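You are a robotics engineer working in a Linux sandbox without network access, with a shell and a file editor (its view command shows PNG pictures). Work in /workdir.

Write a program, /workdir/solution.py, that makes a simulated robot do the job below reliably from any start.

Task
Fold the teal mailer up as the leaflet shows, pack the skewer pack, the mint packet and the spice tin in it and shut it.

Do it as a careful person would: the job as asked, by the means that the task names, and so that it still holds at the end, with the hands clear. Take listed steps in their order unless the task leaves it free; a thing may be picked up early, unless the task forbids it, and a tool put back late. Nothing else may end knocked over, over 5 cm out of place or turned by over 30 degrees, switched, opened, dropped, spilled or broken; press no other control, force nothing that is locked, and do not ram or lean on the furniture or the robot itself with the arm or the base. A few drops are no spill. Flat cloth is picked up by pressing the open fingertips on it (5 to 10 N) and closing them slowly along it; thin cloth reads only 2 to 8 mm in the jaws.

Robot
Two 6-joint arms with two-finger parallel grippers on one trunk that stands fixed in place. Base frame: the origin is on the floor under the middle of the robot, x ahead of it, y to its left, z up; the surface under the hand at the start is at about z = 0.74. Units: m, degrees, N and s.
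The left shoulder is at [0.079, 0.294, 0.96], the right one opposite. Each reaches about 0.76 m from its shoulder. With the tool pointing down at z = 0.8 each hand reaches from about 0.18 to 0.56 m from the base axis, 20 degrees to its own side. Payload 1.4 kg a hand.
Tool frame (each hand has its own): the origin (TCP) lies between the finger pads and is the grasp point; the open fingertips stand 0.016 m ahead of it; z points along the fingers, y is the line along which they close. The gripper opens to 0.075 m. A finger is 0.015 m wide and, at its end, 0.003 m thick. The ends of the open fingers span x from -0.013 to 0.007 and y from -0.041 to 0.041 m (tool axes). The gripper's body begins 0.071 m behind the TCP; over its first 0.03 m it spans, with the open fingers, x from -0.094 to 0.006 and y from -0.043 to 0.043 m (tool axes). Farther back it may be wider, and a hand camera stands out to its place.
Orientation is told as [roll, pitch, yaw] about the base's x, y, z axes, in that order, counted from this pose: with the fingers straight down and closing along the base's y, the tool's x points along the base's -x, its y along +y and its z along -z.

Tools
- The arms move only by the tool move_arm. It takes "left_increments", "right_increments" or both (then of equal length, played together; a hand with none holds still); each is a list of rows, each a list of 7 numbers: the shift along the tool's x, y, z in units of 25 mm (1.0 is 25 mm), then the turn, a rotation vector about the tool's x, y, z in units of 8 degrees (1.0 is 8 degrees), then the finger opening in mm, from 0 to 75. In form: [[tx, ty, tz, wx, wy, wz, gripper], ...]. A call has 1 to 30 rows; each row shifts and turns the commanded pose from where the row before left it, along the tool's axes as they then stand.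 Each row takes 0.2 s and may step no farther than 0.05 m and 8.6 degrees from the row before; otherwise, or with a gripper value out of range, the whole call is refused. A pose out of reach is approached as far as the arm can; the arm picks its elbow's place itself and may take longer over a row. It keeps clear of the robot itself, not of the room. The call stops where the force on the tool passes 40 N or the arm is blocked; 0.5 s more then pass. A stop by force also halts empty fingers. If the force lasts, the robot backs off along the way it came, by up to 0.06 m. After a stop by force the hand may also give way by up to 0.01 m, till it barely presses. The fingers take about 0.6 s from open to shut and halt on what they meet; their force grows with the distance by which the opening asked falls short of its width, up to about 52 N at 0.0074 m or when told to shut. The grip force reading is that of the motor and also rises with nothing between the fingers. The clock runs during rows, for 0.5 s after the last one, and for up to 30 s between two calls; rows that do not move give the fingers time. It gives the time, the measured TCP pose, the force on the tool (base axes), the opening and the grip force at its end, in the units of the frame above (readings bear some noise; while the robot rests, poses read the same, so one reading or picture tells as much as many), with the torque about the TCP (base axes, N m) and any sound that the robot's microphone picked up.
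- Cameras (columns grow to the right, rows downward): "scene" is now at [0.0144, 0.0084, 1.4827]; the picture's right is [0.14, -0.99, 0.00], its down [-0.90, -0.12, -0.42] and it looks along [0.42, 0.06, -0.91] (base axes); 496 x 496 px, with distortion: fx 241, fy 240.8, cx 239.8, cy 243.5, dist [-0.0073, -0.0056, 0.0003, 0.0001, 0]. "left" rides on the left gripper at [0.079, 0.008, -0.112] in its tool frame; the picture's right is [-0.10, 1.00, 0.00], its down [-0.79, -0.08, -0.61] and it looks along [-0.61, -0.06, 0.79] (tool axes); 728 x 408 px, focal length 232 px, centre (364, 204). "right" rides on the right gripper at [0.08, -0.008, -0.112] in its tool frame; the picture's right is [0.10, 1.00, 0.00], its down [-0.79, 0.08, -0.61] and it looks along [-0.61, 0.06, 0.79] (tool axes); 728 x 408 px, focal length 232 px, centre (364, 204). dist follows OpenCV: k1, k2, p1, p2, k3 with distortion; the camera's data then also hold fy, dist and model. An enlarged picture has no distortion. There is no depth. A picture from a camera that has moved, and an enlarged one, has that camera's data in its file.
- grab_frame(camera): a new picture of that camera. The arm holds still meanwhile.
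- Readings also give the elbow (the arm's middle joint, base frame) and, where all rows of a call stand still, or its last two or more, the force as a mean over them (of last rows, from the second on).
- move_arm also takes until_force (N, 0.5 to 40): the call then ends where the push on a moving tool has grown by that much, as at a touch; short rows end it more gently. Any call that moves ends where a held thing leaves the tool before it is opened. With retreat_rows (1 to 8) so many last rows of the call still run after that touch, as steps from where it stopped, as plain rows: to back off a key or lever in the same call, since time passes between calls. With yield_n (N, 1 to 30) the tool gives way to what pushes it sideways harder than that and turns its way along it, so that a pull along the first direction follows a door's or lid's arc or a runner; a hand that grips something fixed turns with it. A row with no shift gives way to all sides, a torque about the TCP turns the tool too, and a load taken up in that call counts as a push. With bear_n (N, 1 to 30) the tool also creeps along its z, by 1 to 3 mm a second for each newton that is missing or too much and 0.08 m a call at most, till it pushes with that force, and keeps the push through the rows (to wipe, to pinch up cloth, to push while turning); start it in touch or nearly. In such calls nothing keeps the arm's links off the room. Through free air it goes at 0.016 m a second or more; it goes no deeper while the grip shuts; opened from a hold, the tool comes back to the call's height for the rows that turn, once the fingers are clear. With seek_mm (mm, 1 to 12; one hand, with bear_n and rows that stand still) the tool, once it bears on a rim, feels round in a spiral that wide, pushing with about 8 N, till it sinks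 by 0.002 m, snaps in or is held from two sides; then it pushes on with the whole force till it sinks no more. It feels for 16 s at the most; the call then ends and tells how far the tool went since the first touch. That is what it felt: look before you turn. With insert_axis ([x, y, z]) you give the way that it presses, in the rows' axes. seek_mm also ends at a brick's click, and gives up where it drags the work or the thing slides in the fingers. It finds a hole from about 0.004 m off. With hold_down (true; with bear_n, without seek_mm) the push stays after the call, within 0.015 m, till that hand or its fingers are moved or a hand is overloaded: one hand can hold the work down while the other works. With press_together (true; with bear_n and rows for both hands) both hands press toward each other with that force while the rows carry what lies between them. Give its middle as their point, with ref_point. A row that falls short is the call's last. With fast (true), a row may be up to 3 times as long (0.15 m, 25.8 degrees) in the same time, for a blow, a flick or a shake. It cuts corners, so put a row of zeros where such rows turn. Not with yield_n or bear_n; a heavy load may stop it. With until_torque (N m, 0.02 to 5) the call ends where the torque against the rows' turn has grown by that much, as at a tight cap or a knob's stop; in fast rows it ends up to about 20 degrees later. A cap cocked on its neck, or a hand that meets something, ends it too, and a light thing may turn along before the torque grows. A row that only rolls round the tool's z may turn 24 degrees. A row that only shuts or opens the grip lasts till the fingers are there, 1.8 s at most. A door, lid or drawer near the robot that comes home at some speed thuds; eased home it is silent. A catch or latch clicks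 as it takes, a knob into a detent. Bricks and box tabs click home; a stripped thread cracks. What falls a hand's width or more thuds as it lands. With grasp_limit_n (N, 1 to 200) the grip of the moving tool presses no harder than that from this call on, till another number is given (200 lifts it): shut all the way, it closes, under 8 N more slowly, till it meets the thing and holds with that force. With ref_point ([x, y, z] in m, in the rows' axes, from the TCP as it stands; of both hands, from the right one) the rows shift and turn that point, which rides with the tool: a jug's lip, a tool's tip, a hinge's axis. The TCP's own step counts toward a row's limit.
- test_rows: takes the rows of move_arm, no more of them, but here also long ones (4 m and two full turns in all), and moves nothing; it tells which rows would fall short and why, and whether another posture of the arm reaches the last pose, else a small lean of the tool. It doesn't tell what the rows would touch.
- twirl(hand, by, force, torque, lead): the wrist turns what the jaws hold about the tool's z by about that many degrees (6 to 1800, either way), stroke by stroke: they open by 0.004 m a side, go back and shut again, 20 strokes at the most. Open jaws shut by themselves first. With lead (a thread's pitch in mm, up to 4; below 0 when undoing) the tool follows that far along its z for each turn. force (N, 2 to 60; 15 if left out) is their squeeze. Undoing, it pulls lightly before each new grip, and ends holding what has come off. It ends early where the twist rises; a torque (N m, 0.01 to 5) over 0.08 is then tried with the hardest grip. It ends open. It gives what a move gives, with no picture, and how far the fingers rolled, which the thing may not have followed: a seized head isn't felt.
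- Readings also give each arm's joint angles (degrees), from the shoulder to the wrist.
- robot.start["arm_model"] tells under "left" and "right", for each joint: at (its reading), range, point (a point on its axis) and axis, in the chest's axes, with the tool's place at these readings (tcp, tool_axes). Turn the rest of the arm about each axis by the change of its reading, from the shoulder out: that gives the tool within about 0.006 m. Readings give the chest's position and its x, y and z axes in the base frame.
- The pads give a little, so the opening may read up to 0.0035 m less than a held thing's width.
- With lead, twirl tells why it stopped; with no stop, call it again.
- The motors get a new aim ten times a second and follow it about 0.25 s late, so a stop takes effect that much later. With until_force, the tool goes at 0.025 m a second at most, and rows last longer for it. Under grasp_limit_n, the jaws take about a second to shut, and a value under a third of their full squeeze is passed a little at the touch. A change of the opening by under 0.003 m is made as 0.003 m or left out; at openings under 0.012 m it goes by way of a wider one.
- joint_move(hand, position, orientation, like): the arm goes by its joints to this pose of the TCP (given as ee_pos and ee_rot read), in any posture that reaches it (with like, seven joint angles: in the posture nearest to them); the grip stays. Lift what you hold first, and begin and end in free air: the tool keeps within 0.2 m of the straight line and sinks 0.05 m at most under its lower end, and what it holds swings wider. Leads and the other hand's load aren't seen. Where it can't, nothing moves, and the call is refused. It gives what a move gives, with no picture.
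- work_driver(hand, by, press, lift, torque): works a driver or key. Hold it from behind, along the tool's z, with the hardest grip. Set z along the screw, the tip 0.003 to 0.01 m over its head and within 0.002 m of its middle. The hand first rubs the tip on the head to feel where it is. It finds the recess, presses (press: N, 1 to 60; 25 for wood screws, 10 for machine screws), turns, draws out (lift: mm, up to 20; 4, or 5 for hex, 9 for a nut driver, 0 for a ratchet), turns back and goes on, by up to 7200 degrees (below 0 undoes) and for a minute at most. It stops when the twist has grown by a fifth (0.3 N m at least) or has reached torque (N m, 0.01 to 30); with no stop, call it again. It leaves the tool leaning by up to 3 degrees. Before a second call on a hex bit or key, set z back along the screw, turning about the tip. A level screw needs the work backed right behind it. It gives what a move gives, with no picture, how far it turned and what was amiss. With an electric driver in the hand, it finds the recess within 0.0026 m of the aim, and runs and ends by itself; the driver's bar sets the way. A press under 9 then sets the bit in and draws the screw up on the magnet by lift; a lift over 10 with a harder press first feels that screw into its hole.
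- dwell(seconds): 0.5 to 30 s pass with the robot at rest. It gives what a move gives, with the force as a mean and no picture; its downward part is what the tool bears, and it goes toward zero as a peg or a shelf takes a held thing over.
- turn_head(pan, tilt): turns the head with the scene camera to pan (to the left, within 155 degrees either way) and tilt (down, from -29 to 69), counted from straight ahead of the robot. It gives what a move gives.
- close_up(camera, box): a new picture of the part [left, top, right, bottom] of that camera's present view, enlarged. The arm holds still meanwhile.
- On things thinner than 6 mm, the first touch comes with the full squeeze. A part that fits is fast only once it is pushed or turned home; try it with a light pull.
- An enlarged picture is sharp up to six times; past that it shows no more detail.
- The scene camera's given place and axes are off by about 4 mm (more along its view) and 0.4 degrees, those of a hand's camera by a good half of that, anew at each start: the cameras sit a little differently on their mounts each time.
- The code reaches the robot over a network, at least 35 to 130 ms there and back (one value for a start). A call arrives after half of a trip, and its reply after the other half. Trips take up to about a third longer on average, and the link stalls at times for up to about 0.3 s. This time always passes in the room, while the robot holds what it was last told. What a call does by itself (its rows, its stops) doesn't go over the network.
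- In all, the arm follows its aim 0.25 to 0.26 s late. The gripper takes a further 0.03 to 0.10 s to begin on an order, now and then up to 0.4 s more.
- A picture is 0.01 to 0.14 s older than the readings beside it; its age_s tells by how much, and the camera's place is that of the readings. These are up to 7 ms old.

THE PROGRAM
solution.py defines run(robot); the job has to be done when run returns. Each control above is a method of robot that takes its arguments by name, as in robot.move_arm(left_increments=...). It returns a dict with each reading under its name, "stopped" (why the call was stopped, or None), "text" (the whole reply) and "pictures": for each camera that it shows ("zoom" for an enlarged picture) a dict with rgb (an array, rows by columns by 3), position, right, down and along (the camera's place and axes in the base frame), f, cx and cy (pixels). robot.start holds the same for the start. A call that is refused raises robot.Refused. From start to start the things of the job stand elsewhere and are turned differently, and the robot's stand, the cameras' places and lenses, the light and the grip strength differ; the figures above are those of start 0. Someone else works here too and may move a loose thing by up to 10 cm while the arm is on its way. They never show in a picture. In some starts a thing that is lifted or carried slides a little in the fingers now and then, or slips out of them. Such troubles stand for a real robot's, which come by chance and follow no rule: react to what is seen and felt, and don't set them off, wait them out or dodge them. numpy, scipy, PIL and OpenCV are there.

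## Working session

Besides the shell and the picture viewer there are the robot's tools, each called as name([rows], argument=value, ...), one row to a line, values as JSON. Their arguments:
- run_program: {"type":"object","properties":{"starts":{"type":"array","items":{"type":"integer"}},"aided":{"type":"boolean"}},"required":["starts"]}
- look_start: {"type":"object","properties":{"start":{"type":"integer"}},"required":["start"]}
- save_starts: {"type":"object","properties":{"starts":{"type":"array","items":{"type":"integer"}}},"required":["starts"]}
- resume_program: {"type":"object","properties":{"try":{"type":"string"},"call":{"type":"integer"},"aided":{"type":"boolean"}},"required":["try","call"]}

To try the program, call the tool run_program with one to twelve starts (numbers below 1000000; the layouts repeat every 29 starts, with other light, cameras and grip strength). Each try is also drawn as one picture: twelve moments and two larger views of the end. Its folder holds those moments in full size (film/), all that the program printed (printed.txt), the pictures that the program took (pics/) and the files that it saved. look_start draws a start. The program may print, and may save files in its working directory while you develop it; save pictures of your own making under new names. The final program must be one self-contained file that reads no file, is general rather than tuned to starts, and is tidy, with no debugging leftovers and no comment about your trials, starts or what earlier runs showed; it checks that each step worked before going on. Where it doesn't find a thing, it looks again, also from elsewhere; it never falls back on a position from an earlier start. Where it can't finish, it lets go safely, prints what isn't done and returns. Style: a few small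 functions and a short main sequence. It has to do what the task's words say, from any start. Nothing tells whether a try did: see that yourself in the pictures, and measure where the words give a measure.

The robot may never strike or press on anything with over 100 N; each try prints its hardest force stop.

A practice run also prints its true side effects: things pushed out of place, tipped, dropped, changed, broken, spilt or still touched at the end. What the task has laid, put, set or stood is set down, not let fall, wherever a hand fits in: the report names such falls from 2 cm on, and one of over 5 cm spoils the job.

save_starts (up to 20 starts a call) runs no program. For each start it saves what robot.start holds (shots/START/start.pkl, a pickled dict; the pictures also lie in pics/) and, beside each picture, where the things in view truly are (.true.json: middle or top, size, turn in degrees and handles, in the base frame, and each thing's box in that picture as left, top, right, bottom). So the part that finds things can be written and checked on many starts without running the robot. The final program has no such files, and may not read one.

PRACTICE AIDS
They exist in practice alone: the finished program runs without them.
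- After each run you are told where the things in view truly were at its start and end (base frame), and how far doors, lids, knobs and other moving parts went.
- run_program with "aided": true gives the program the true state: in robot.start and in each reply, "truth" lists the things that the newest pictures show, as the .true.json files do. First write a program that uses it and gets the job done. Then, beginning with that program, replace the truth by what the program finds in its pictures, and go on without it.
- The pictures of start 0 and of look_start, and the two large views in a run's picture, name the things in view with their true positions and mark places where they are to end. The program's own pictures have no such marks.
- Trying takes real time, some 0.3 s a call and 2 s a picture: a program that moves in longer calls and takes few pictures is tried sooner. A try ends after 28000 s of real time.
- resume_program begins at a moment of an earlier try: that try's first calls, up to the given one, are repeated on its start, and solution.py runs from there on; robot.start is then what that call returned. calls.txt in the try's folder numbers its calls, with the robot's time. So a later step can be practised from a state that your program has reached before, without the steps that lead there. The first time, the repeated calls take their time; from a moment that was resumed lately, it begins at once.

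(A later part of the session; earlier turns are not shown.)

```bash
cd /workdir && cat src/5_job.py src/6_prepare.py src/7_fold.py
```

```text
# ---------------------------------------------------------------- looking

LOOKS = [((300, 170, 200), (-20, 5, 0)), ((420, 150, 140), (-60, 25, 30)), ((410, 150, 140), (-90, 15, 0)),
         ((450, 220, 140), (0, 35, 0)), ((500, 150, 140), (-45, 45, -60)), ((420, 190, 140), (-65, 50, -90)),
         ((340, 150, 140), (-85, 50, -60)), ((430, 240, 110), (-90, 8, -90)), ((320, 190, 160), (-20, 15, -70)),
         ((330, 200, 140), (-40, 10, 75)), ((540, 200, 150), (-30, 40, 0)), ((480, 130, 110), (-80, 44, -20))]


class Job(Rig):
    """The rig, and what it has last seen of the table, the mailer and the goods."""

    def __init__(self, robot):
        super().__init__(robot)
        self.box, self.goods, self.scene, self.eye, self.table, self.edge = None, {}, None, None, None, None

    def picture(self, camera):
        return View(self.call('grab_frame', camera=camera)['pictures'][camera])

    def zoom(self, points, margin):
        """A close-up of the scene round some points, with a margin in pixels."""
        pixels = self.scene.pixels(np.reshape(points, (-1, 3)))
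        window = np.clip([pixels.min(0) - margin, pixels.max(0) + margin], 0, self.scene.size).astype(int)
        view = View(self.call('close_up', camera='scene', box=window.ravel().tolist())['pictures']['zoom'])
        view.camera = view.camera @ self.eye
        return view

    def overview(self):
        return self.zoom([(x, y, TABLE) for x in (200, 800) for y in (-620, 620)], 0)

    def close_view(self):
        return self.zoom(np.vstack([self.box.corners(name) for name in PANELS]), 12)

    def look(self, loose=()):
        """Find the mailer anew; `loose` tells by how many degrees panels may be off what is expected."""
        loose = {**{name: 2 for name, angle in self.box.angles.items() if angle}, **dict(loose)}
        for attempt in range(4):
            view = self.overview() if attempt == 2 else self.close_view()
            before, self.box = self.box, find_mailer(view, self.box, loose, range(-30, 31, 6) if attempt < 2 else range(0, 360, 6))
            if np.linalg.norm(self.box.place[:2] - before.place[:2]) < 30 and explained(view, self.box) > 0.4 * len(view.edges) + 60:
                return self.box
        raise Trouble('the mailer is not to be made out')

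    def expect_bent(self, angles, spread):
        """Look how far the named panels have come to stand off these angles."""
        self.box = self.box.bent(angles)
        return self.look(dict.fromkeys(angles, spread))

    def stand_back(self):
        """Swing both arms out of the scene camera's sight."""
        self.play({arm: arm.swing(np.radians([-68, 5, 100, 75, 90, 0])) for arm in self.arms})

    def stand_by(self):
        """Both hands to their waiting places beside the mailer."""
        self.play({arm: arm.route(self.box.hand((-40, 215 * arm.side, 140), sided(arm.side, -60, 42, -75)), width=0) for arm in self.arms})

    def find(self, name):
        """Where one of the goods lies on the table: seen close, else in the whole scene, else by a hand's camera."""
        def views():
            if name in self.goods:
                yield self.zoom([*self.goods[name][:2], TABLE], 50)
            yield self.overview()
            self.stand_back()
            yield self.overview()
            for arm in self.arms:
                arm.go(tool(np.array([330, 380 * arm.side, 960]), *leaning(0, 0, 0)))
                yield self.from_hand(arm)
                self.stand_back()

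        table = cv2.dilate(np.uint8(self.table), np.ones((21, 21)))
        for view in views():
            for place in find_good(view, name):
                if (table & stencil([outline_of(name, place)])).any():
                    self.goods[name] = place
                    return place
        raise Trouble(f'the {name} is not to be found')

    def from_hand(self, arm):
        self.wait(0.5)
        view = self.picture(arm.name)
        view.camera = arm.pose @ arm.mount
        return view


def survey(job):
    """Find the flat blank and the table, and with the blank's known size the scene camera's true distance."""
    job.call('turn_head', pan=0, tilt=61)
    job.stand_back()
    job.scene, job.eye = job.picture('scene'), np.eye(4)
    job.box = find_mailer(job.overview(), Mailer([450, 0, 0]), {}, range(0, 360, 6))
    job.look()
    view = job.close_view()
    given = view.camera

    def state(numbers):
        view.camera = given @ nudge([0, 0, numbers[3], 0, 0, 0])
        return job.box.moved(numbers[:3])

    numbers = align(view, state, [*job.box.place, 0], [5, 5, 1, 6], (3, 2, 2))[0]
    job.box, job.eye = state(numbers), np.linalg.inv(given) @ view.camera
    job.table, job.edge = table_top(job.overview(), job.box)


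def calibrate_arms(job):
    """Look at the blank with both hands' cameras from many poses, to learn where the hands truly are."""
    box, shots = job.look(), {arm: [] for arm in job.arms}
    for (x, y, height), lean in LOOKS:
        job.play({arm: arm.route(tool(np.array([x, arm.side * y, TABLE + height]), *leaning(*sided(arm.side, *lean))), width=75)
                  for arm in job.arms})
        job.wait(1)
        for arm in job.arms:
            shots[arm].append((arm.joints, job.picture(arm.name)))
    job.stand_back()
    expect(np.abs(job.look().place - box.place).max() < 2, 'the blank has been moved')
    for arm in job.arms:
        calibrate(arm, box, shots[arm])


# ---------------------------------------------------------------- making room

HOME = np.array([425.0, 0.0, 0.0])  # where both hands work best on the mailer
HANDS_ROOM = [(-130, -330, 0), (-130, 330, 0), (80, 330, 0), (80, -330, 0)]


def footprint(*boxes, margin=0):
    shape = stencil([box.corners(name) for box in boxes for name in PANELS])
    return cv2.dilate(shape, np.ones((1 + 2 * int(margin / CELL),) * 2))


def clash(a, b):
    return np.count_nonzero(a & b)


def outward(arm, points):
    """How far from the arm's shoulder points lie, and in which direction."""
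    way = np.asarray(points)[..., :2] - arm.pivots[0, :2]
    return np.linalg.norm(way, axis=-1), bearing(way.T).T


def slide(job, tracks, force=7):
    """Press fingertips on a flat thing and slide it along with them; `tracks` gives each arm's points."""
    poses, routes = {}, {}
    for arm, track in tracks.items():
        far, heading = outward(arm, track)
        tilt = np.interp(far.max(), [440, 550, 700], [5, 22, 52])
        poses[arm] = [tool(point, *leaning(heading.mean(), tilt, 80 * arm.side * (tilt > 25 or len(tracks) == 1))) for point in track]
        arm.width = 0
    job.play({arm: arm.swing(arm.solve(shifted(poses[arm][0], 110 * UP), NEUTRAL)) for arm in tracks})
    for arm, track in tracks.items():
        arm.press(poses[arm][0], force)
        joints, routes[arm] = arm.aim, []
        for pose, ahead in zip(poses[arm], np.gradient(track, axis=0)):
            joints = arm.solve(pose, joints)
            routes[arm].append((joints, 0, force * (0.55 * ahead / (np.linalg.norm(ahead) + 0.5) - UP)))
    job.play(routes)
    for arm in tracks:
        arm.lift()
    job.stand_back()


def parking_spot(job, name, arm, taken):
    """The nearest spot for one of the goods that is free and within the arm's easy reach."""
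    place = job.goods[name]
    others = stencil([outline_of(other, where, 22) for other, where in job.goods.items() if other != name])
    unfit, in_the_way = taken | others | ~job.table, others | footprint(job.box)

    def cost(spot):
        there = [*spot, place[2]]
        way = cv2.convexHull(np.float32([*outline_of(name, place), *outline_of(name, there)])[:, :2].copy())[:, 0]
        return (10 * clash(stencil([outline_of(name, there, 10)]), unfit) + 2 * clash(stencil([way]), in_the_way)
                + 10 * max(0, outward(arm, spot)[0] - 440, 265 - spot[0]) + np.linalg.norm(spot - place[:2]))

    spots = [np.array([x, arm.side * y]) for x in range(280, 500, 15) for y in range(160, 620, 15)]
    best = min(spots, key=cost)
    return best if cost(best) < cost(place[:2]) - 120 else None


def park(job, name, taken):
    """Slide one of the goods off the taken part of the table and into reach; gives the arm on its side."""
    for _ in range(4):
        place = job.find(name)
        arm = job.left if place[1] > job.box.place[1] else job.right
        spot = parking_spot(job, name, arm, taken)
        if spot is None:
            return arm
        ends = [(*point, TABLE + GOODS[name][2] - 1) for point in (place[:2], spot)]
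        slide(job, {arm: np.linspace(*ends, int(np.linalg.norm(spot - place[:2]) / 14) + 2)})
    raise Trouble(f'the {name} does not go out of the way')


def obstacles(job):
    return (~job.table & (CHART[..., 0] > job.edge + 60)) | (CHART[..., 0] < 110)


def hindrance(job, place, margin):
    """How badly the blank lies there for folding: near obstacles, or with its front edge just at the table's."""
    box = Mailer(place)
    inside = box.point((-131.5, PRY_AT, 0))[0] - job.edge
    return 10 * clash(footprint(box, margin=margin), obstacles(job)) + 300 * (-6 - margin < inside < 14 + margin)


def flat_place(job):
    """Where the flat blank is to lie, with its lid away from the robot."""
    def cost(place):
        x, y, heading = place
        return hindrance(job, place, 12) + 3 * abs(x - HOME[0] + y / 4) + y + 8 * abs(heading - y / 16)

    return np.array(min(product(range(385, 441, 5), range(0, 131, 10), range(0, 11, 2)), key=cost))


def way_to(job, place):
    """The blank at short steps from where it lies to `place`, on a bow that passes the obstacles."""
    start, end = job.box.point((62, 0, 0)), job.box.moved(place).point((62, 0, 0))
    turn, blocked = wrapped(place[2] - job.box.place[2]), obstacles(job)

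    def way(bow):
        shares = np.linspace(0, 1, int(max(np.linalg.norm(end - start) / 10, abs(turn) / 3)) + 2)
        centres = start + np.outer(shares, end - start) + np.outer(sin(180 * shares), bow)
        return [job.box.moved([*(centre - 62 * level(heading))[:2], heading])
                for centre, heading in zip(centres, job.box.place[2] + shares * turn)]

    return way(min(product((0, -35, -70), (0, 40, 80, 120), [0]),
                   key=lambda bow: 5 * clash(footprint(*way(bow), margin=8), blocked) + np.linalg.norm(bow)))


def free_card(box):
    """Points well inside the panels that lie flat, and well away from those that stand."""
    lying = [box.corners(name) for name in PANELS if box.corners(name)[:, 2].max() < TABLE + 14]
    standing = [box.corners(name) for name in PANELS if box.corners(name)[:, 2].max() >= TABLE + 14]
    free = cv2.erode(stencil(lying), np.ones((9, 9))) > cv2.dilate(stencil(standing), np.ones((33, 33)))
    points = np.array([*product(range(-115, 310, 20), range(-230, 231, 20), [CARD - 1])])
    return points[sample(free, cells(box.point(points))) > 0.5]


def longest_stroke(job, way):
    """Tracks of two fingertips, far apart, that slide the mailer as far as they can along a way."""
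    contacts = free_card(way[0])
    tracks = np.array([box.point(contacts) for box in way])
    room = CELL * sample(cv2.distanceTransform(np.uint8(~obstacles(job)), cv2.DIST_L2, 3), cells(tracks))
    far, heading = np.swapaxes([outward(arm, tracks) for arm in job.arms], 0, 1)
    fit = (230 < far) & (far < 600) & (np.abs(heading) < 50) & (tracks[..., 0] > max(295, job.edge + 30)) & (room > 60)
    apart = np.linalg.norm(contacts[:, None] - contacts, axis=2)
    fit = fit[0, :, :, None] & fit[1, :, None] & (tracks[:, :, None, 1] - tracks[:, None, :, 1] > 190) & (apart > 280)
    fit = np.logical_and.accumulate(fit)
    strain = (fit * np.maximum(far[0, :, :, None], far[1, :, None])).max(0)
    pair = np.unravel_index(np.argmax(fit.sum(0) + np.minimum(apart, 380) / 100 - np.maximum(strain - 440, 0) ** 2 / 1500), apart.shape)
    count = fit[:, pair[0], pair[1]].sum()
    expect(count > 1, 'the blank is out of reach')
    return {arm: tracks[:count, contact] for arm, contact in zip(job.arms, pair)}


def bring(job, place, good_enough):
    """Slide the goods aside and the mailer to a place."""
    for _ in range(12):
        way = way_to(job, place)
        taken = footprint(*way[1:], margin=12) | stencil([box.point(HANDS_ROOM) for box in (way[-1], Mailer(HOME))])
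        for name in list(job.goods):
            job.find(name)
        for name in list(job.goods):
            park(job, name, taken)
        if good_enough(job.look().place):
            return
        way = way_to(job, place)
        tracks = longest_stroke(job, way)
        slide(job, tracks)
        job.box = way[int(0.8 * len(tracks[job.left]))]
        job.look()
    raise Trouble('the mailer does not go to its place')


def make_room(job):
    place = flat_place(job)
    for name in GOODS:
        job.find(name)
    bring(job, place, lambda now: (np.abs(now - place) < [10, 15, 3]).all() and hindrance(job, now, 4) <= hindrance(job, place, 12))


def centre(job):
    job.stand_back()
    bring(job, HOME, lambda now: (np.abs(now - HOME) < [14, 20, 4]).all())


# ---------------------------------------------------------------- folding
# The card springs back by about a third, so each crease is bent well past its angle and held for a while.

PRY_AT = -70


def hold(job, arm, point, lean, force=16, over=105):
    """Pin the card to the table with the shut fingertips."""
    box = job.box
    arm.go(box.hand((*point, over), lean), width=0)
    arm.press(box.hand((*point, 5), lean), force)
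    expect(np.linalg.norm(job.look().place - box.place) < 20, 'the mailer has moved')
    return job.box


def over_wall(job, arm):
    arm.go(job.box.hand((-10, 110 * arm.side, 135), sided(arm.side, -60, 30, 33)), width=0)


def unhold(job, arm):
    arm.lift()
    over_wall(job, arm)


def raise_front_edge(job):
    """Pry the front half up by its edge while the back wall is held down; it stays a little raised."""
    (left, right), box, pad = job.arms, job.box, finger(15)

    def outside(u, height):
        return box.hand((u, PRY_AT, height), (0, 8, -90), pad)

    def edge(angle, tilt, deep, inward, up):
        pose = box.hand((61.5 - 193 * cos(angle), PRY_AT, floor + 193 * sin(angle)), (0, tilt, -90), pad - deep * UP)
        return pose, 30, box.way([inward * cos(angle) + up * sin(angle), inward / 8, up * cos(angle) - inward * sin(angle)])

    right.go(outside(-146, 60), width=30)
    right.press(outside(-141, 2), 3)
    floor, down = max(box.local(carry(right.pose, pad))[2], -4), left.push
    right.go(edge(0, 8, 0, 0, 0)[0], push=box.way([2, 0, -2]), step=3)
    job.play({right: right.stay(edge(0, 8, 0, 9, -2)[2]), left: left.stay(down - box.way([2.5, 0, 0]))})
    right.follow([(0, 8, 0, 9, -1), (1.5, 8, 0, 9, 1.5), (4, 10, 0, 9, 2), (15, 22, 1, 9, 2), (30, 30, 4, 8, 2), (48, 30, 8, 6, 2)],
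                 edge, [1, 2, 2, 9, 1.2], burst=10)
    job.wait(6)
    left.play(left.stay(down))
    right.follow([(48, 30, 8, 3, 0), (14, 20, 8, 0, 0)], edge, [4, 4, 2, 9, 1.2])
    right.go(shifted(right.goal, box.way([-20, 0, 0])), shifted(right.goal, box.way([-20, -20, 30])), step=25)
    expect(job.expect_bent({'base': 10, 'back': 10}, 5).angles['base'] > 6, 'the front edge has not risen')


def fold_front_wall(job):
    left, right = job.arms
    job.stand_by()
    hold(job, left, (108, 0), (-80, 44, -40), 16)
    if job.box.point((-131.5, 0, 0), 'front')[2] < TABLE + 22:
        raise_front_edge(job)
    box = job.box

    def grip(angle, down):
        return box.bent({'base': 0, 'back': 0, 'front': angle}).pinching('front', (-107, -50), 47), 0, -down * UP

    pinch, (u, _, height) = grip(62, 0)[0], box.local(box.point((-131.5, 0, 0), 'front'))
    low = np.clip(height - 26, 9, 45)

    def under(ahead, height):
        return tool(box.point((u + ahead, -50, height)), pinch[:3, 2], pinch[:3, 0], finger(-37.5 * np.sign(pinch[2, 1])))

    right.go(under(-12, low + 60), width=75)
    right.reach(under(-6, low + 11), step=15)
    right.go(under(0, low), under(16, low), step=4)
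    route = right.route(pinch, step=5, turn=6)
    right.play([(joints, width, push) for (joints, _, push), width in zip(route, np.linspace(75, 0, len(route) + 1)[1:])])
    right.pinch('front wall', -3 * UP)
    left.ease()
    left.go(shifted(left.goal, box.way([0, 30, 60])), shifted(left.goal, box.way([-30, 200, 120])))
    right.follow([(62, 3), (100, 6), (150, 6)], grip, 5, burst=6)
    job.wait(9)
    right.follow([(150, 6), (84, 3)], grip, 6)
    right.let_go()
    expect(job.expect_bent({'front': 80}, 12).angles['front'] > 72, 'the front wall does not stand')


def fold_back_wall(job):
    """Swing the lid over by its left wing, the back wall with it."""
    (left, right), wing = job.arms, ('wing', 1)
    left.go(job.box.hand((180, 200, 130), (-62, 60, -80)), width=40)
    right.lift(60)
    job.box = job.box.bent({'base': 0})
    box = hold(job, right, (8, -18), (63, 22, -30), over=150)
    start = box.angles['back']

    def grip(back, lid, bend, heading, ahead=0, up=0):
        return box.bent({'back': back, 'lid': lid, wing: bend}).pinching(wing, (192, 120), heading), 0, box.way([ahead, 0, up])

    def under(ahead, v, up):
        axes = grip(start, 0, 30, -72)[0][:3, :3]
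        point = box.point((61.5 + 130 * cos(start) + ahead, v, max(9, 130 * sin(start) - 16) + up))
        return tool(point, axes[:, 2], axes[:, 0], finger(-20 * np.sign(axes[2, 1])))

    left.reach(under(-10, 172, 20), step=20)
    left.go(under(-9, 165, 0), step=4)
    left.go(under(2, 122, 0), step=8)
    first, upright, over = (start + 2, 2, 30, -73, 0, 2), (86, 0, 16, -102, -2, -9), (158, -14, 0, -100, 0, -10)
    left.go(grip(*first)[0], width=14, step=5)
    left.pinch('wing')
    rising = [(35, 3, 27, -82, -1, 2), (60, 3, 26, -92, -1.5, 2), (80, 0, 18, -102, -2, 0)]
    left.follow([first, *(key for key in rising if key[0] > start + 10), upright], grip, [4, 4, 4, 4, 2, 3], burst=15)
    right.lift()
    right.go(box.hand((-20, -230, 150), (63, 35, -30)), box.hand((90, -220, 110), (80, 55, -30)))
    left.follow([upright, (110, 0, 12, -104, -4, -10), (135, -8, 4, -104, -3, -10), over], grip, 4, burst=4, gain=0.4)
    left.insist(6, gain=0.4, rows=4)
    left.follow([over, (120, -8, 8, -102, -1, -5), (90, -5, 16, -100, 0, -3)], grip, 6)
    left.let_go()
    job.box = job.box.bent({'back': 84, wing: 12, **both('back ear', -10)})
    box = job.look({'back': 12, 'lid': 4, wing: 8, **both('back ear', 5)})
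    expect(box.angles['back'] > 72, 'the back wall does not stand')


def push_flap(job, arm, name, point, keys):
    """Fold an ear or a wing in by pushing on its outer face. Keys: its angle, the hand's lean, the force."""
    box = job.box

    def aim(angle, heading, tilt, roll, force, gap, out=0):
        pose = box.bent({name: angle}).behind(name, (point[0], arm.side * (point[1] + out)), sided(arm.side, heading, tilt, roll), gap)
        return pose, 0, force * box.bent({name: angle - 25}).way(UP, name)

    keys, upright = [(*keys[0], 22), *((*key, 0) for key in keys)], next(key for key in keys if key[0] == 90)
    arm.go(shifted(aim(*keys[0], 45)[0], 20 * UP), width=0)
    arm.reach(aim(*keys[0])[0])
    arm.follow(keys, aim, [8, 6, 6, 6, 2, 8], burst=6)
    arm.insist()
    job.wait(6)
    arm.follow([keys[-1], (*keys[-2][:4], 0, 0), (*upright[:4], 0, 0), (75, *upright[1:4], 0, 20)], aim, [12, 8, 8, 8, 2, 10])
    arm.go(shifted(arm.goal, box.way([0, 60 * arm.side, 20])), step=25)
    job.box = box.bent({name: 90})


EARS = {'back ear': ((97, 141), [(-10, -72, 55, -90, 0), (90, -58, 52, -108, 0), (130, -42, 47, -124, 0), (163, -31, 50, -120, 0)]),
        'front ear': ((-97, 141), [(0, -50, 55, -90, 0), (90, -70, 55, -98, 0), (130, -78, 57, -100, 0), (163, -85, 62, -90, 0)])}


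def fold_ears(job, side):
    arm, holder = job.hands(side)
    job.stand_by()
    over_wall(job, holder)
    hold(job, holder, (12, -13 * side), sided(side, 60, 27, -33))
    for ear, (point, keys) in EARS.items():
        if job.box.angles[ear, side] < 80:
            push_flap(job, arm, (ear, side), point, keys)
    unhold(job, holder)
    job.stand_by()
    box = job.look({'front': 10, 'back': 10, **{(ear, side): 12 for ear in EARS}})
    expect(min(box.angles[ear, side] for ear in EARS) > 78, 'an ear has not stayed in')


def square_up(job):
    """Press the left ears down, which draws the front and back walls upright."""
    arm, box = job.left, job.box

    def across(u, height):
        return box.hand((u, 82, height), (-65 + u / 4, 57, 0))

    arm.go(box.hand((-30, 150, 110), (-72, 57, 0)), width=0)
    for end in (-1, 1):
        arm.go(across(40 * end, 85), step=25)
        arm.go(across(40 * end, 68), step=4)
        arm.go(across(40 * end, 68), across(30 * end, 66), across(20 * end, 62), across(10 * end, 56), push=-4 * UP, step=4)
        arm.go(across(10 * end, 85), step=25)
    arm.go(box.hand((0, 170, 130), (-65, 57, 0)))
    job.stand_by()
    box = job.expect_bent({'front': 82, 'back': 84}, 6)
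    expect(min(box.angles['front'], box.angles['back']) > 77, 'the walls lean out')


def rolled(side, outer, over):
    """A side flap's angles, with the outer wall at `outer` and the inner wall `over` that."""
    top = min(0.82 * over, 90)
    return {('outer', side): outer, ('top', side): top, ('inner', side): over - top}


def raise_side_edge(job, arm):
    """Pry a side flap's end up by its edge; it stays a little raised."""
    box, side = job.box, arm.side
    inward, pad = box.way([0, -side, 0]), finger(20 * side)

    def edge(angle, force, up, out=0):
        point = (0, side * (176 + 73 * cos(angle) + out), floor + 73 * sin(angle))
        along, across = cos(0.85 * angle), sin(0.85 * angle)
        push = (force * along + up * across) * inward + (up * along - force * across) * UP
        return box.astride(side, point, 8 + angle / 8, angle ** 2 / 235, pad), 40, push

    floor = 2
    arm.go(shifted(edge(0, 0, 0, 13)[0], 88 * UP), width=40)
    arm.press(edge(0, 0, 0, 10)[0], 3)
    floor = box.local(carry(arm.pose, pad))[2]
    arm.go(edge(0, 0, 0)[0], push=2 * inward - 2 * UP, step=3)
    arm.play(arm.stay(6.5 * inward - 2 * UP))
    arm.follow([(0, 6.5, -1), (4, 6.5, 1), (30, 6.5, 1), (68, 6, 1)], edge, [3.5, 9, 9], burst=4)
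    job.wait(2)
    arm.follow([(68, 3, 0), (35, 0, 0)], edge, 8)
    arm.go(shifted(arm.goal, -40 * inward), step=25)
    job.box = box.bent(rolled(side, 1, 25))


def roll_side(job, arm):
    """Go under a side flap's raised end, roll it over the ears and press it till its tabs click into the slots."""
    box, side = job.box, arm.side
    inward = box.way([0, -side, 0])

    def aim(outer, over, tilt, width):
        point = box.local(box.bent(rolled(side, outer, over)).point((0, 223 * side, 0), ('inner', side)))
        return box.astride(side, point, tilt, 38, finger(-side * width / 2)), width, NONE

    keys = [(0, 25, 50, 0), (20, 38, 57, 10), (45, 42, 60, 50), (70, 45, 60, 75), (90, 55, 58, 75), (90, 90, 37, 63),
            (90, 135, 7, 40), (90, 160, -13, 32), (90, 170, -13, 24), (90, 180, -13, 16), (90, 180, -4, 9)]
    under = shifted(aim(*keys[0])[0], -4 * UP)
    arm.go(shifted(under, 24 * UP - 45 * inward), width=0, step=25, turn=6)
    arm.reach(shifted(under, -40 * inward))
    arm.go(under, step=10)
    job.heard = ''
    for pair in zip(keys, keys[1:]):
        arm.follow(pair, aim, np.abs(np.subtract(*pair)) / 5.5 + 1e-3)
    arm.go(box.astride(side, (4, 100 * side, 20), 0, 41), step=4, push=-3 * UP, width=14)
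    for force in (14, 20, 22):
        arm.play([(arm.aim, width, -force * UP) for width in (12, 0, 0, 0, 14, 14, 14)])
        if 'click' in job.heard:
            break
    arm.ease()
    arm.play(arm.stay(width=36, rows=2))
    arm.go(shifted(arm.goal, 75 * UP), step=25)
    job.box = box.bent(rolled(side, 90, 180))


def fold_side_wall(job, side):
    arm, holder = job.hands(side)
    over_wall(job, holder)
    box = hold(job, holder, (8, -44 * side), sided(side, 62, 30, -29))
    if box.point((0, 249 * side, 0), ('inner', side))[2] < TABLE + 18:
        raise_side_edge(job, arm)
    roll_side(job, arm)
    arm.go(job.box.hand((-40, 215 * side, 140), sided(side, -60, 42, -75)))
    unhold(job, holder)
    job.stand_by()
    job.box = job.box.bent({'front': 88, 'back': 88, ('front ear', side): 90, ('back ear', side): 90})
    box = job.look({('outer', side): 15})
    expect(box.angles['outer', side] > 83, 'a side wall has not locked')
```

```bash
cd /workdir && cat src/8_pack.py src/9_run.py dev/hooks.py c.sh l.sh m.sh dev/t11.py dev/mockhooks.py
```

```text
# ---------------------------------------------------------------- packing and shutting

def gripping(point, heading, cant=0):
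    """The pose that holds a flat thing by its long sides, canted about its length."""
    point = np.asarray(point, float)
    return hinged(point, np.radians(cant) * level(heading)) @ tool(point, *leaning(heading, 20, 0))


def bed_of(name):
    """The height in the mailer of what one of the goods is laid on."""
    return CARD + sum(GOODS[other][2] for other in list(GOODS)[:list(GOODS).index(name)])


def over_bed(job, arm, name, u, v, height):
    """The grip on one of the goods over the mailer, canted so that the wrist clears the lid."""
    return gripping(job.box.point((u, v, bed_of(name) + 5 + height)), job.box.place[2] - 81 * arm.side, 8 * arm.side)


def take(arm, name, pose, width):
    arm.reach(shifted(pose, 22 * UP), width=width)
    arm.reach(pose, step=6)
    arm.grip(0, 20)
    arm.fetched = pose
    expect(abs(arm.opening - GOODS[name][1]) < 5, f'the fingers missed the {name}')


def set_down(job, arm, name):
    above = 96 - bed_of(name)
    arm.reach(over_bed(job, arm, name, 0, 0, 10), step=10)
    expect(abs(arm.opening - GOODS[name][1]) < 5, f'the {name} has slipped')
    arm.go(over_bed(job, arm, name, 0, 0, -1), push=-UP, step=3)
    arm.fetched = None
    arm.grip(GOODS[name][1] + 9)
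    arm.go(over_bed(job, arm, name, 0, 0, above), over_bed(job, arm, name, -15, 230 * arm.side, above + 20), step=25)
    job.stand_back()


def lies_in_box(job, name):
    """The (u, v) at which one of the goods lies in the mailer, or None."""
    box = job.look()
    for place in find_good(job.zoom(box.corners('base'), 12), name, bed_of(name)):
        spot = box.local([*place[:2], TABLE])[:2]
        if (np.abs(spot) < [45, 70]).all():
            return spot


def fetch(job, name):
    """Carry one of the goods low over the table, then over a side wall into the mailer."""
    arm = park(job, name, stencil([job.box.point([(-150, -180, 0), (-150, 180, 0), (150, 180, 0), (150, -180, 0)])]))
    place, above = job.goods[name], 96 - bed_of(name)
    natural = outward(arm, place)[1] - 15 * arm.side
    start = np.array([*place[:2], TABLE + 5, natural + wrapped(place[2] - natural, 180)])
    end = np.array([*job.box.point((-15, 225 * arm.side, 42)), job.box.place[2] - 81 * arm.side])
    pick, arm.width = gripping(start[:3], start[3]), 75
    arm.play(arm.swing(arm.solve(shifted(pick, 80 * UP), NEUTRAL)))
    take(arm, name, pick, 75)
    arm.go(*(gripping(row[:3], row[3]) for row in np.linspace(start + [0, 0, 34, 0], end, 4)), step=25, turn=6)
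    expect(abs(arm.opening - GOODS[name][1]) < 5, f'the {name} has slipped')
    job.look()
    arm.go(*(over_bed(job, arm, name, u, v * arm.side, above) for u, v in ((-15, 205), (-8, 60), (0, 0))), step=25, turn=6)
    set_down(job, arm, name)


def pack(job, name):
    """Lay one of the goods lengthwise in the middle of the mailer, on those before it."""
    job.stand_back()
    if lies_in_box(job, name) is None:
        fetch(job, name)
    length, width, _ = GOODS[name]
    for _ in range(3):
        spot, arm = lies_in_box(job, name), job.left
        expect(spot is not None, f'the {name} is not in the mailer')
        if abs(spot[0]) < 12 and abs(spot[1]) < min(84 - length / 2, 20):
            job.goods.pop(name, None)
            return
        arm.width = width + 16
        arm.play(arm.swing(arm.solve(over_bed(job, arm, name, -15, 230, 110), NEUTRAL)))
        arm.go(over_bed(job, arm, name, *spot, 96 - bed_of(name)))
        take(arm, name, over_bed(job, arm, name, *spot, 1), arm.width)
        set_down(job, arm, name)
    raise Trouble(f'the {name} does not lie in the middle')


def tuck_grip(box, side):
    return box.pinching('tuck', (294, 62 * side), -102 * side, -side)


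def take_tuck(job, arm):
    pose = tuck_grip(job.box, arm.side)
    arm.go(drawn_back(pose, 75), width=36)
    arm.reach(drawn_back(pose, 40), pose, step=15)
    arm.pinch('tuck flap')


def fold_tuck(job):
    job.stand_by()
    box, arm = job.look({'lid': 4, 'tuck': 4}), job.right

    def aim(tuck, lid, down):
        return tuck_grip(box.bent({'tuck': tuck, 'lid': lid}), arm.side), 0, -down * UP

    take_tuck(job, arm)
    start = box.angles['tuck']
    arm.follow([(start, box.angles['lid'], 0), (start + 15, 4, 6), (104, 3, 6)], aim, [5, 2, 2], burst=6)
    job.wait(6)
    arm.follow([(104, 3, 6), (58, 1, 6)], aim, 6)
    arm.let_go(80, 36)
    expect(job.expect_bent({'tuck': 56}, 12).angles['tuck'] > 45, 'the tuck flap has not stayed bent')


WING = [(-10, -80, 62, -90, 0), (15, -77, 61, -92, 3), (90, -68, 60, -100, 4), (130, -55, 58, -110, 3), (150, -45, 60, -110, 2)]


def fold_wing(job, side):
    arm, holder = job.hands(side)
    take_tuck(job, holder)
    holder.play(holder.stay(-6 * UP))
    job.look()
    push_flap(job, arm, ('wing', side), (188, 139), WING)
    holder.let_go(80, 36)
    expect(job.look({('wing', side): 12}).angles['wing', side] > 84, 'a wing has not stayed in')


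def shut_lid(job):
    """Lead the tuck flap in behind the front wall between the open fingers, and press the lid down."""
    arm, box = job.right, job.look()

    def aim(lid, tuck, tilt, width, down):
        point = box.local(box.bent({'lid': lid, 'tuck': tuck}).point((294, 0, 0), 'tuck'))
        return box.hand(point, (0, tilt, -90), finger(width / 2)), width, -down * UP

    tuck = box.angles['tuck']
    keys = [(0, tuck, 50, 52, 0), (3, tuck + 10, 48, 52, 4), (12, 105, 30, 52, 5), (26, 112, 10, 46, 5), (30, 118, 10, 36, 5),
            (45, 118, 22, 36, 3), (58, 118, 33, 36, 2), (67, 114, 40, 39, 2)]
    start = aim(*keys[0])[0]
    arm.go(shifted(start, box.way([-30, -150, 30])), shifted(start, box.way([-20, 0, 30])), width=52)
    arm.reach(shifted(start, 8 * UP))
    for pair in zip(keys, keys[1:]):
        arm.follow(pair, aim, np.abs(np.subtract(*pair)) / 5.5 + 1e-3)
    for lid, width, force in ((74, 48, 2), (80, 60, 3), (88, 66, 4), (90, 66, 8), (90, 66, 14)):
        point = box.local(box.bent({'lid': lid}).point((226, 0, 0), 'lid'))
        arm.go(box.hand(point, (0, 30, -90), finger(-width / 2)), width=width, push=-force * UP, step=4)
    job.wait(10)
    arm.lift(60)
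    job.stand_back()
    job.box = box.bent({'lid': 90, 'tuck': 90, **both('wing', 90)})
    expect(job.look({'lid': 15}).angles['lid'] > 85, 'the lid is not down')


# ---------------------------------------------------------------- the job

STEPS = [('find the blank', survey),
         ('calibrate the arms', calibrate_arms),
         ('make room', make_room),
         ('fold the front wall', fold_front_wall),
         ('fold the back wall', fold_back_wall),
         ('centre the mailer', centre),
         ('fold the left ears', partial(fold_ears, side=1)),
         ('fold the right ears', partial(fold_ears, side=-1)),
         ('square the walls up', square_up),
         ('lock the left wall', partial(fold_side_wall, side=1)),
         ('lock the right wall', partial(fold_side_wall, side=-1)),
         *((f'pack the {name}', partial(pack, name=name)) for name in GOODS),
         ('fold the tuck flap', fold_tuck),
         ('fold the left wing', partial(fold_wing, side=1)),
         ('fold the right wing', partial(fold_wing, side=-1)),
         ('shut the lid', shut_lid)]


def retreat(job):
    """Let go of whatever the hands touch, and take them away."""
    job.relax()
    for arm in job.arms:
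        arm.grip(min(75, arm.opening + 20))
        arm.go(drawn_back(arm.goal, 50), shifted(drawn_back(arm.goal, 50), 50 * UP), step=20)
    job.stand_back()


def carry_out(job, step):
    for _ in range(TRIES):
        try:
            step(job)
            return True
        except Trouble as trouble:
            print(trouble)
            retreat(job)
    return False


TRIES = 1


def run(robot):
    job = Job(robot)
    for number, (_, step) in enumerate(STEPS):
        if not carry_out(job, step):
            print('Not done:', ', '.join(what for what, _ in STEPS[number:]))
            return
    print('The mailer is folded, packed and shut.')


# ---------------------------------------------------------------- DEV HOOKS
import pickle, sys, zlib, base64, time
CK = ''
np.set_printoptions(precision=1, suppress=True, linewidth=200)
NAMES = {'front wall': 'front', 'back wall': 'back', 'lid': 'lid', 'tuck flap': 'tuck'}
for _w, _s in (('left', 1), ('right', -1)):
    for _a, _b in (('front ear',) * 2, ('back ear',) * 2, ('outer wall', 'outer'), ('wall top', 'top'), ('inner wall', 'inner'), ('lid wing', 'wing')): NAMES[f'{_w} {_a}'] = (_b, _s)
def _short(n): return n if isinstance(n, str) else 'rl'[n[1] > 0] + ''.join(w[0] for w in n[0].split()).upper()
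def log(*a):
    with open('log.txt', 'a') as f: print(*a, file=f)
SEEN = {}; TR = {}
def _ints(v): return ','.join(str(round(a)) for a in v)
def _truth(r):
    T = {t['name'].replace('teal mailer ', ''): t for t in r.get('truth', [])}; now = {_short(n): T[k]['now'] for k, n in NAMES.items() if k in T}
    if 'teal mailer' in T: m = T['teal mailer']; now.update(x=m['centre'][0] * 1000, y=m['centre'][1] * 1000, yaw=wrapped(m['yaw'] + 90), base=m['tilt'])
    for k in GOODS:
        if k in T: now.update({k[:2] + c: 1000 * v for c, v in zip('xyz', T[k]['centre'])}); now[k[:2] + 'w'] = T[k]['yaw']; now[k[:2] + 't'] = T[k]['tilt']
    TR.update(now); new = {k: round(v) for k, v in now.items() if abs(SEEN.get(k, 0) - round(v)) > 1}; SEEN.update(new)
    return ' '.join(f'{k}={v}' for k, v in new.items())
def _where():
    f = sys._getframe(2); out = []
    while f and f.f_code.co_name != 'carry_out':
        if f.f_code.co_name not in ('play', '_logplay', 'go', 'move', '<lambda>', '_carry'): out.append(f'{f.f_code.co_name}:{f.f_lineno}')
        f = f.f_back
    return '<'.join(out[:2])
_move = Rig.move
def _logmove(g, control, **kw):
    r = _move(g, control, **kw); s = ''
    for a in g.arms:
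        if a.name + '_increments' in kw and getattr(g, 'box', None):
            at = lambda P: g.box.local(carry(P, TIP))
            s += f" {a.name[0].upper()} p{_ints(at(a.pose))} e{_ints(at(a.pose) - at(a.goal))} w{a.opening:.0f} F{_ints(r[a.name + '_wrist_force'])}"
    snd = ' '.join(str(v) for k, v in r.items() if 'sound' in k and v)
    log(f"  {r['time_s']:.0f} {_where()}{s} | {_truth(r)} {snd} {'STOP ' + r['stopped'][:150] if r.get('stopped') else ''}".rstrip()); return r
Rig.move = _logmove
_call = Rig.call
def _logcall(g, control, **kw):
    r = _call(g, control, **kw); g.last = r; return r
Rig.call = _logcall
_jlook = Job.look
def _loglook(job, *a, **k):
    prior = (job.box.place, job.box.angles)
    try: return _jlook(job, *a, **k)
    finally:
        t = _truth(job.last); b = job.box
        if 'truth' in job.last and any(prior[1].values()):
            p = job.last['pictures']['zoom']; pickle.dump(dict(pic={**p, 'rgb': cv2.imencode('.png', p['rgb'])[1]}, eye=job.eye, prior=prior, loose=dict(*a, **k), true=dict(TR), got=(b.place, b.angles), where=_where()), open(f"look_{job.reply['time_s']:04.0f}.pkl", 'wb'))
        log(f"{job.reply['time_s']:.0f} LOOK {_where()} {b.place}" + (f" d{_ints(b.place - [TR['x'], TR['y'], TR['yaw']])} " if 'x' in TR else ' ') + ' '.join(f'{_short(n)}={v:.0f}' + (f'({TR[_short(n)]:.0f})' if abs(TR.get(_short(n), v) - v) > 2.5 else '') for n, v in b.angles.items() if abs(v) > 2.5 or abs(TR.get(_short(n), 0)) > 2.5), '|', t)
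Job.look = _loglook
_jfind = Job.find
def _logfind(job, name):
    old = job.goods.get(name, np.zeros(3)); p = _jfind(job, name)
    if np.abs(old - p)[:2].max() > 3: log(f"{job.reply['time_s']:.0f} FOUND {name} {p}")
    return p
Job.find = _logfind
_expect = expect
def expect(c, what):
    if not c: log('TROUBLE', what, _where())
    _expect(c, what)
_carry = carry_out; STOP = 99
def carry_out(job, step):
    i = [s for _, s in STEPS].index(step)
    if i < FIRST: return True
    if i >= STOP: return False
    if job.scene is not None:
        sc = View.__new__(View); sc.__dict__.update({k: getattr(job.scene, k) for k in ('camera', 'focal', 'centre', 'size')})
        pickle.dump(dict(i=i, t=job.reply['time_s'], start={k: v for k, v in job.first.items() if k not in ('pictures', 'truth')}, arms=[{k: v for k, v in a.__dict__.items() if k != 'rig'} for a in job.arms], scene=sc.__dict__,
            box=(job.box.place, job.box.angles), job={k: v for k, v in job.__dict__.items() if k not in ('robot', 'reply', 'left', 'right', 'arms', 'scene', 'box', 'first', 'last')}), open(f'ck_{i}.pkl', 'wb'))
    log(f"{job.reply['time_s']:.0f} STEP {i} {STEPS[i][0]}")
    ok = _carry(job, step)
    if i == 1: log('ERRORS', *[f'{np.degrees(a.errors[:6])} {a.errors[6:]}' for a in job.arms], 'edge', job.edge)
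    return ok
_init = Job.__init__; FIRST = 0
def _resume(job, robot):
    global FIRST
    ck = pickle.loads(zlib.decompress(base64.b64decode(CK))) if CK else None
    if not ck: _init(job, robot); job.first = robot.start; return
    class Old: start = ck['start']
    _init(job, Old); job.robot, job.reply, job.first, FIRST = robot, robot.start, ck['start'], ck['i']; job.__dict__.update(ck['job']); job.box = Mailer(*ck['box'])
    job.scene = View.__new__(View); job.scene.__dict__.update(ck['scene'])
    for a, d in zip(job.arms, ck['arms']): a.__dict__.update(d)
Job.__init__ = _resume
#!/bin/bash
# [CK=runs/X/ck_N.pkl] [STOP=n] ./c.sh [extra.py] : build solution.py with the dev hooks
cd /workdir; cat src/*.py dev/hooks.py "$@" > solution.py
[ -n "$STOP" ] && echo "STOP = $STOP" >> solution.py
if [ -n "$CK" ]; then python3 - <<P
import pickle,os,zlib,base64
raw=open('$CK','rb').read(); open('solution.py','a').write(f"CK = '{base64.b64encode(zlib.compress(raw)).decode()}'\n")
t=pickle.loads(raw)['t']; d=os.path.dirname('$CK')
L=[l.split() for l in open(d+'/calls.txt')]; print('RESUME',os.path.basename(d),[(l[0],l[3][:9]) for l in L if l[0].isdigit() and abs(float(l[1])-t)<0.06])
P
fi
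python3 -m py_compile solution.py
#!/bin/bash
# ./l.sh runs/X [all] : short log
if [ -n "$2" ]; then grep -v "stand_back\|wait:" $1/log.txt | cut -c1-${W:-200}; else grep "STEP\|LOOK\|TROUBLE\|STOP\|ERRORS\|FOUND\|click" $1/log.txt | cut -c1-${W:-200}; fi
#!/bin/bash
# [PLACE='[420,0,0]'] [ONLY=1] ./m.sh [start] : dry run of src on the mock
cd /workdir; cat src/*.py > /tmp/mock_solution.py; python3 dev/mock2.py "$@" 2>&1 | tail -${T:-40} | cut -c1-200
import pickle,glob,sys,json
exec(open('/workdir/dev/t1.py').read().split('def true_place')[0])
from PIL import Image
def load(d,n):
    j=json.load(open(f'{d}/pics/{n}_zoom.json')); j['rgb']=np.array(Image.open(f'{d}/pics/{n}_zoom.png').convert('RGB')); v=View(j); v.camera=v.camera@pickle.load(open(d+'/ck_2.pkl','rb'))['job']['eye']; return v,j
if __name__=='__main__':
  ims=[]
  for n,place,ang,name in ((227,[430.4,-1,6.4],{'front':78,'back':79,('wing',1):11},'front'),(315,[452.1,-16.1,-9.6],{'front':82,'back':66,('wing',1):11,('front ear',1):18,('back ear',1):90},('front ear',1))):
    v,j=load('runs/069_start0',n); box=Mailer(place).bent(ang); ims.append(overlay(v,j,box)[400:900])
    print([(a,round(explained(v,box.bent({name:a})))) for a in range(0,120,4)])
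  cv2.imwrite('/tmp/m.png',cv2.resize(np.vstack(ims),None,fx=1.5,fy=1.5))
TRUE=[None]; ONLY=os.environ.get('ONLY'); FROM=os.environ.get('FROM'); PLACE=os.environ.get('PLACE'); STROKES=[]
def _survey(job):
    T=r.things; m=T['teal mailer']; job.box=TRUE[0]=Mailer([1000*m['centre'][0],1000*m['centre'][1],wrapped(m['yaw']+90)])
    job.goods={k:np.array([1000*T[k]['centre'][0],1000*T[k]['centre'][1],T[k]['yaw']+(90 if k!='x' else 0)]) for k in GOODS}
    v=View(r.start['pictures']['scene']); w=np.uint8(v.chart(v.wood)>.5); w=cv2.morphologyEx(w,cv2.MORPH_OPEN,np.ones((15,15)))
    k,L,st,_=cv2.connectedComponentsWithStats(w); keep=[i for i in range(1,k) if st[i,4]>500 and st[i,0]<330]; P=CHART[np.isin(L,keep)]
    lo,hi=P.min(0),P.max(0); lo[1]=min(lo[1],hi[1]-1190); job.edge=lo[0]+8; job.table=((CHART>=lo)&(CHART<=hi)).all(-1)&(CHART[...,0]>job.edge)
    x=pickle.load(open('/workdir/dev/leaflets.pkl','rb'))[n][0]
    job.table&=stencil([carry(frame([10*x[0],10*x[1],0],turning(np.radians(x[2])*UP)),[(-97,-210,0),(-97,210,0),(400,210,0),(400,-210,0)])])==0
    job.stand_back(); globals()['JOB']=job
def _look(job,loose=()):
    if END[0] is not None: job.box=END[0]; END[0]=None
    TRUE[0]=job.box; return job.box
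END=[None]; _ls=longest_stroke
def longest_stroke(job,way):
    t=_ls(job,way); END[0]=way[len(t[job.left])-1]; return t
INBOX={}
def lies_in_box(job,name):
    INBOX[name]=INBOX.get(name,-1)+1
    return [None,np.array([3,9.]),np.zeros(2)][INBOX[name]]
def _find(job,name): return job.goods[name]
Job.look=_look; Job.find=_find; Job.picture=lambda job,c:None
_slide=slide
def slide(job,tracks):
    _slide(job,tracks); P=list(tracks.values())
    if len(P)==1:
        k=min(job.goods,key=lambda k:np.linalg.norm(job.goods[k][:2]-P[0][0,:2])); job.goods[k]=job.goods[k]+[*(P[0][-1]-P[0][0])[:2],0]; STROKES.append(f'{k[:4]}>{job.goods[k][:2].round()}')
    else: os.environ.get('V') and print([t[[0,-1],:2].round().tolist() for t in P]); STROKES.append(f's{len(P[0])}/{np.linalg.norm(P[0][0]-P[1][0]):.0f}/{max(outward(a,t)[0].max() for a,t in tracks.items()):.0f}')
_way=way_to
def way_to(job,place):
    w=_way(job,place); c=clash(footprint(*w[1:]),obstacles(job))
    if c: STROKES.append(f'CLASH{c}')
    return w
calibrate=lambda *a:None
_grip=Arm.grip
def grip(a,width,limit=200):
    _grip(a,width,limit)
    if limit<200: HELD[0]=GOODS[sys._getframe(1).f_locals['name']][1]
    else: HELD[0]=0
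Arm.grip=grip; HELD=[0]; Arm.opening=property(lambda a:max(HELD[0],1000*a.rig.reply[a.name+'_width']))
def _jump(job):
    job.box=TRUE[0]=Mailer(eval(PLACE)); job.goods={'skewer pack':np.array([330,-430,0.]),'mint packet':np.array([330,480,20.]),'spice tin':np.array([430,480,100.])}
    if os.environ.get('STATE'): job.box=TRUE[0]=job.box.bent({'front':84,'back':85,**both('front ear',90),**both('back ear',90),('wing',1):12}); job.stand_by()
def _report(job): print(n,'edge',round(job.edge),'at',job.box.place.round(),*STROKES)
STEPS[0]=('survey',_survey)
if PLACE: STEPS[1:3]=[('jump',_jump)]
if ONLY: STEPS[1:]=[STEPS[2]]
STEPS.insert(2 if ONLY or PLACE else 3,('report',_report))
def carry_out(job,step):
    try: step(job)
    except Trouble as t: print('TROUBLE',t); return False
    return True

if os.environ.get('STEPS'): STEPS[3:]=[STEPS[i] for i in eval(os.environ['STEPS'])]
```

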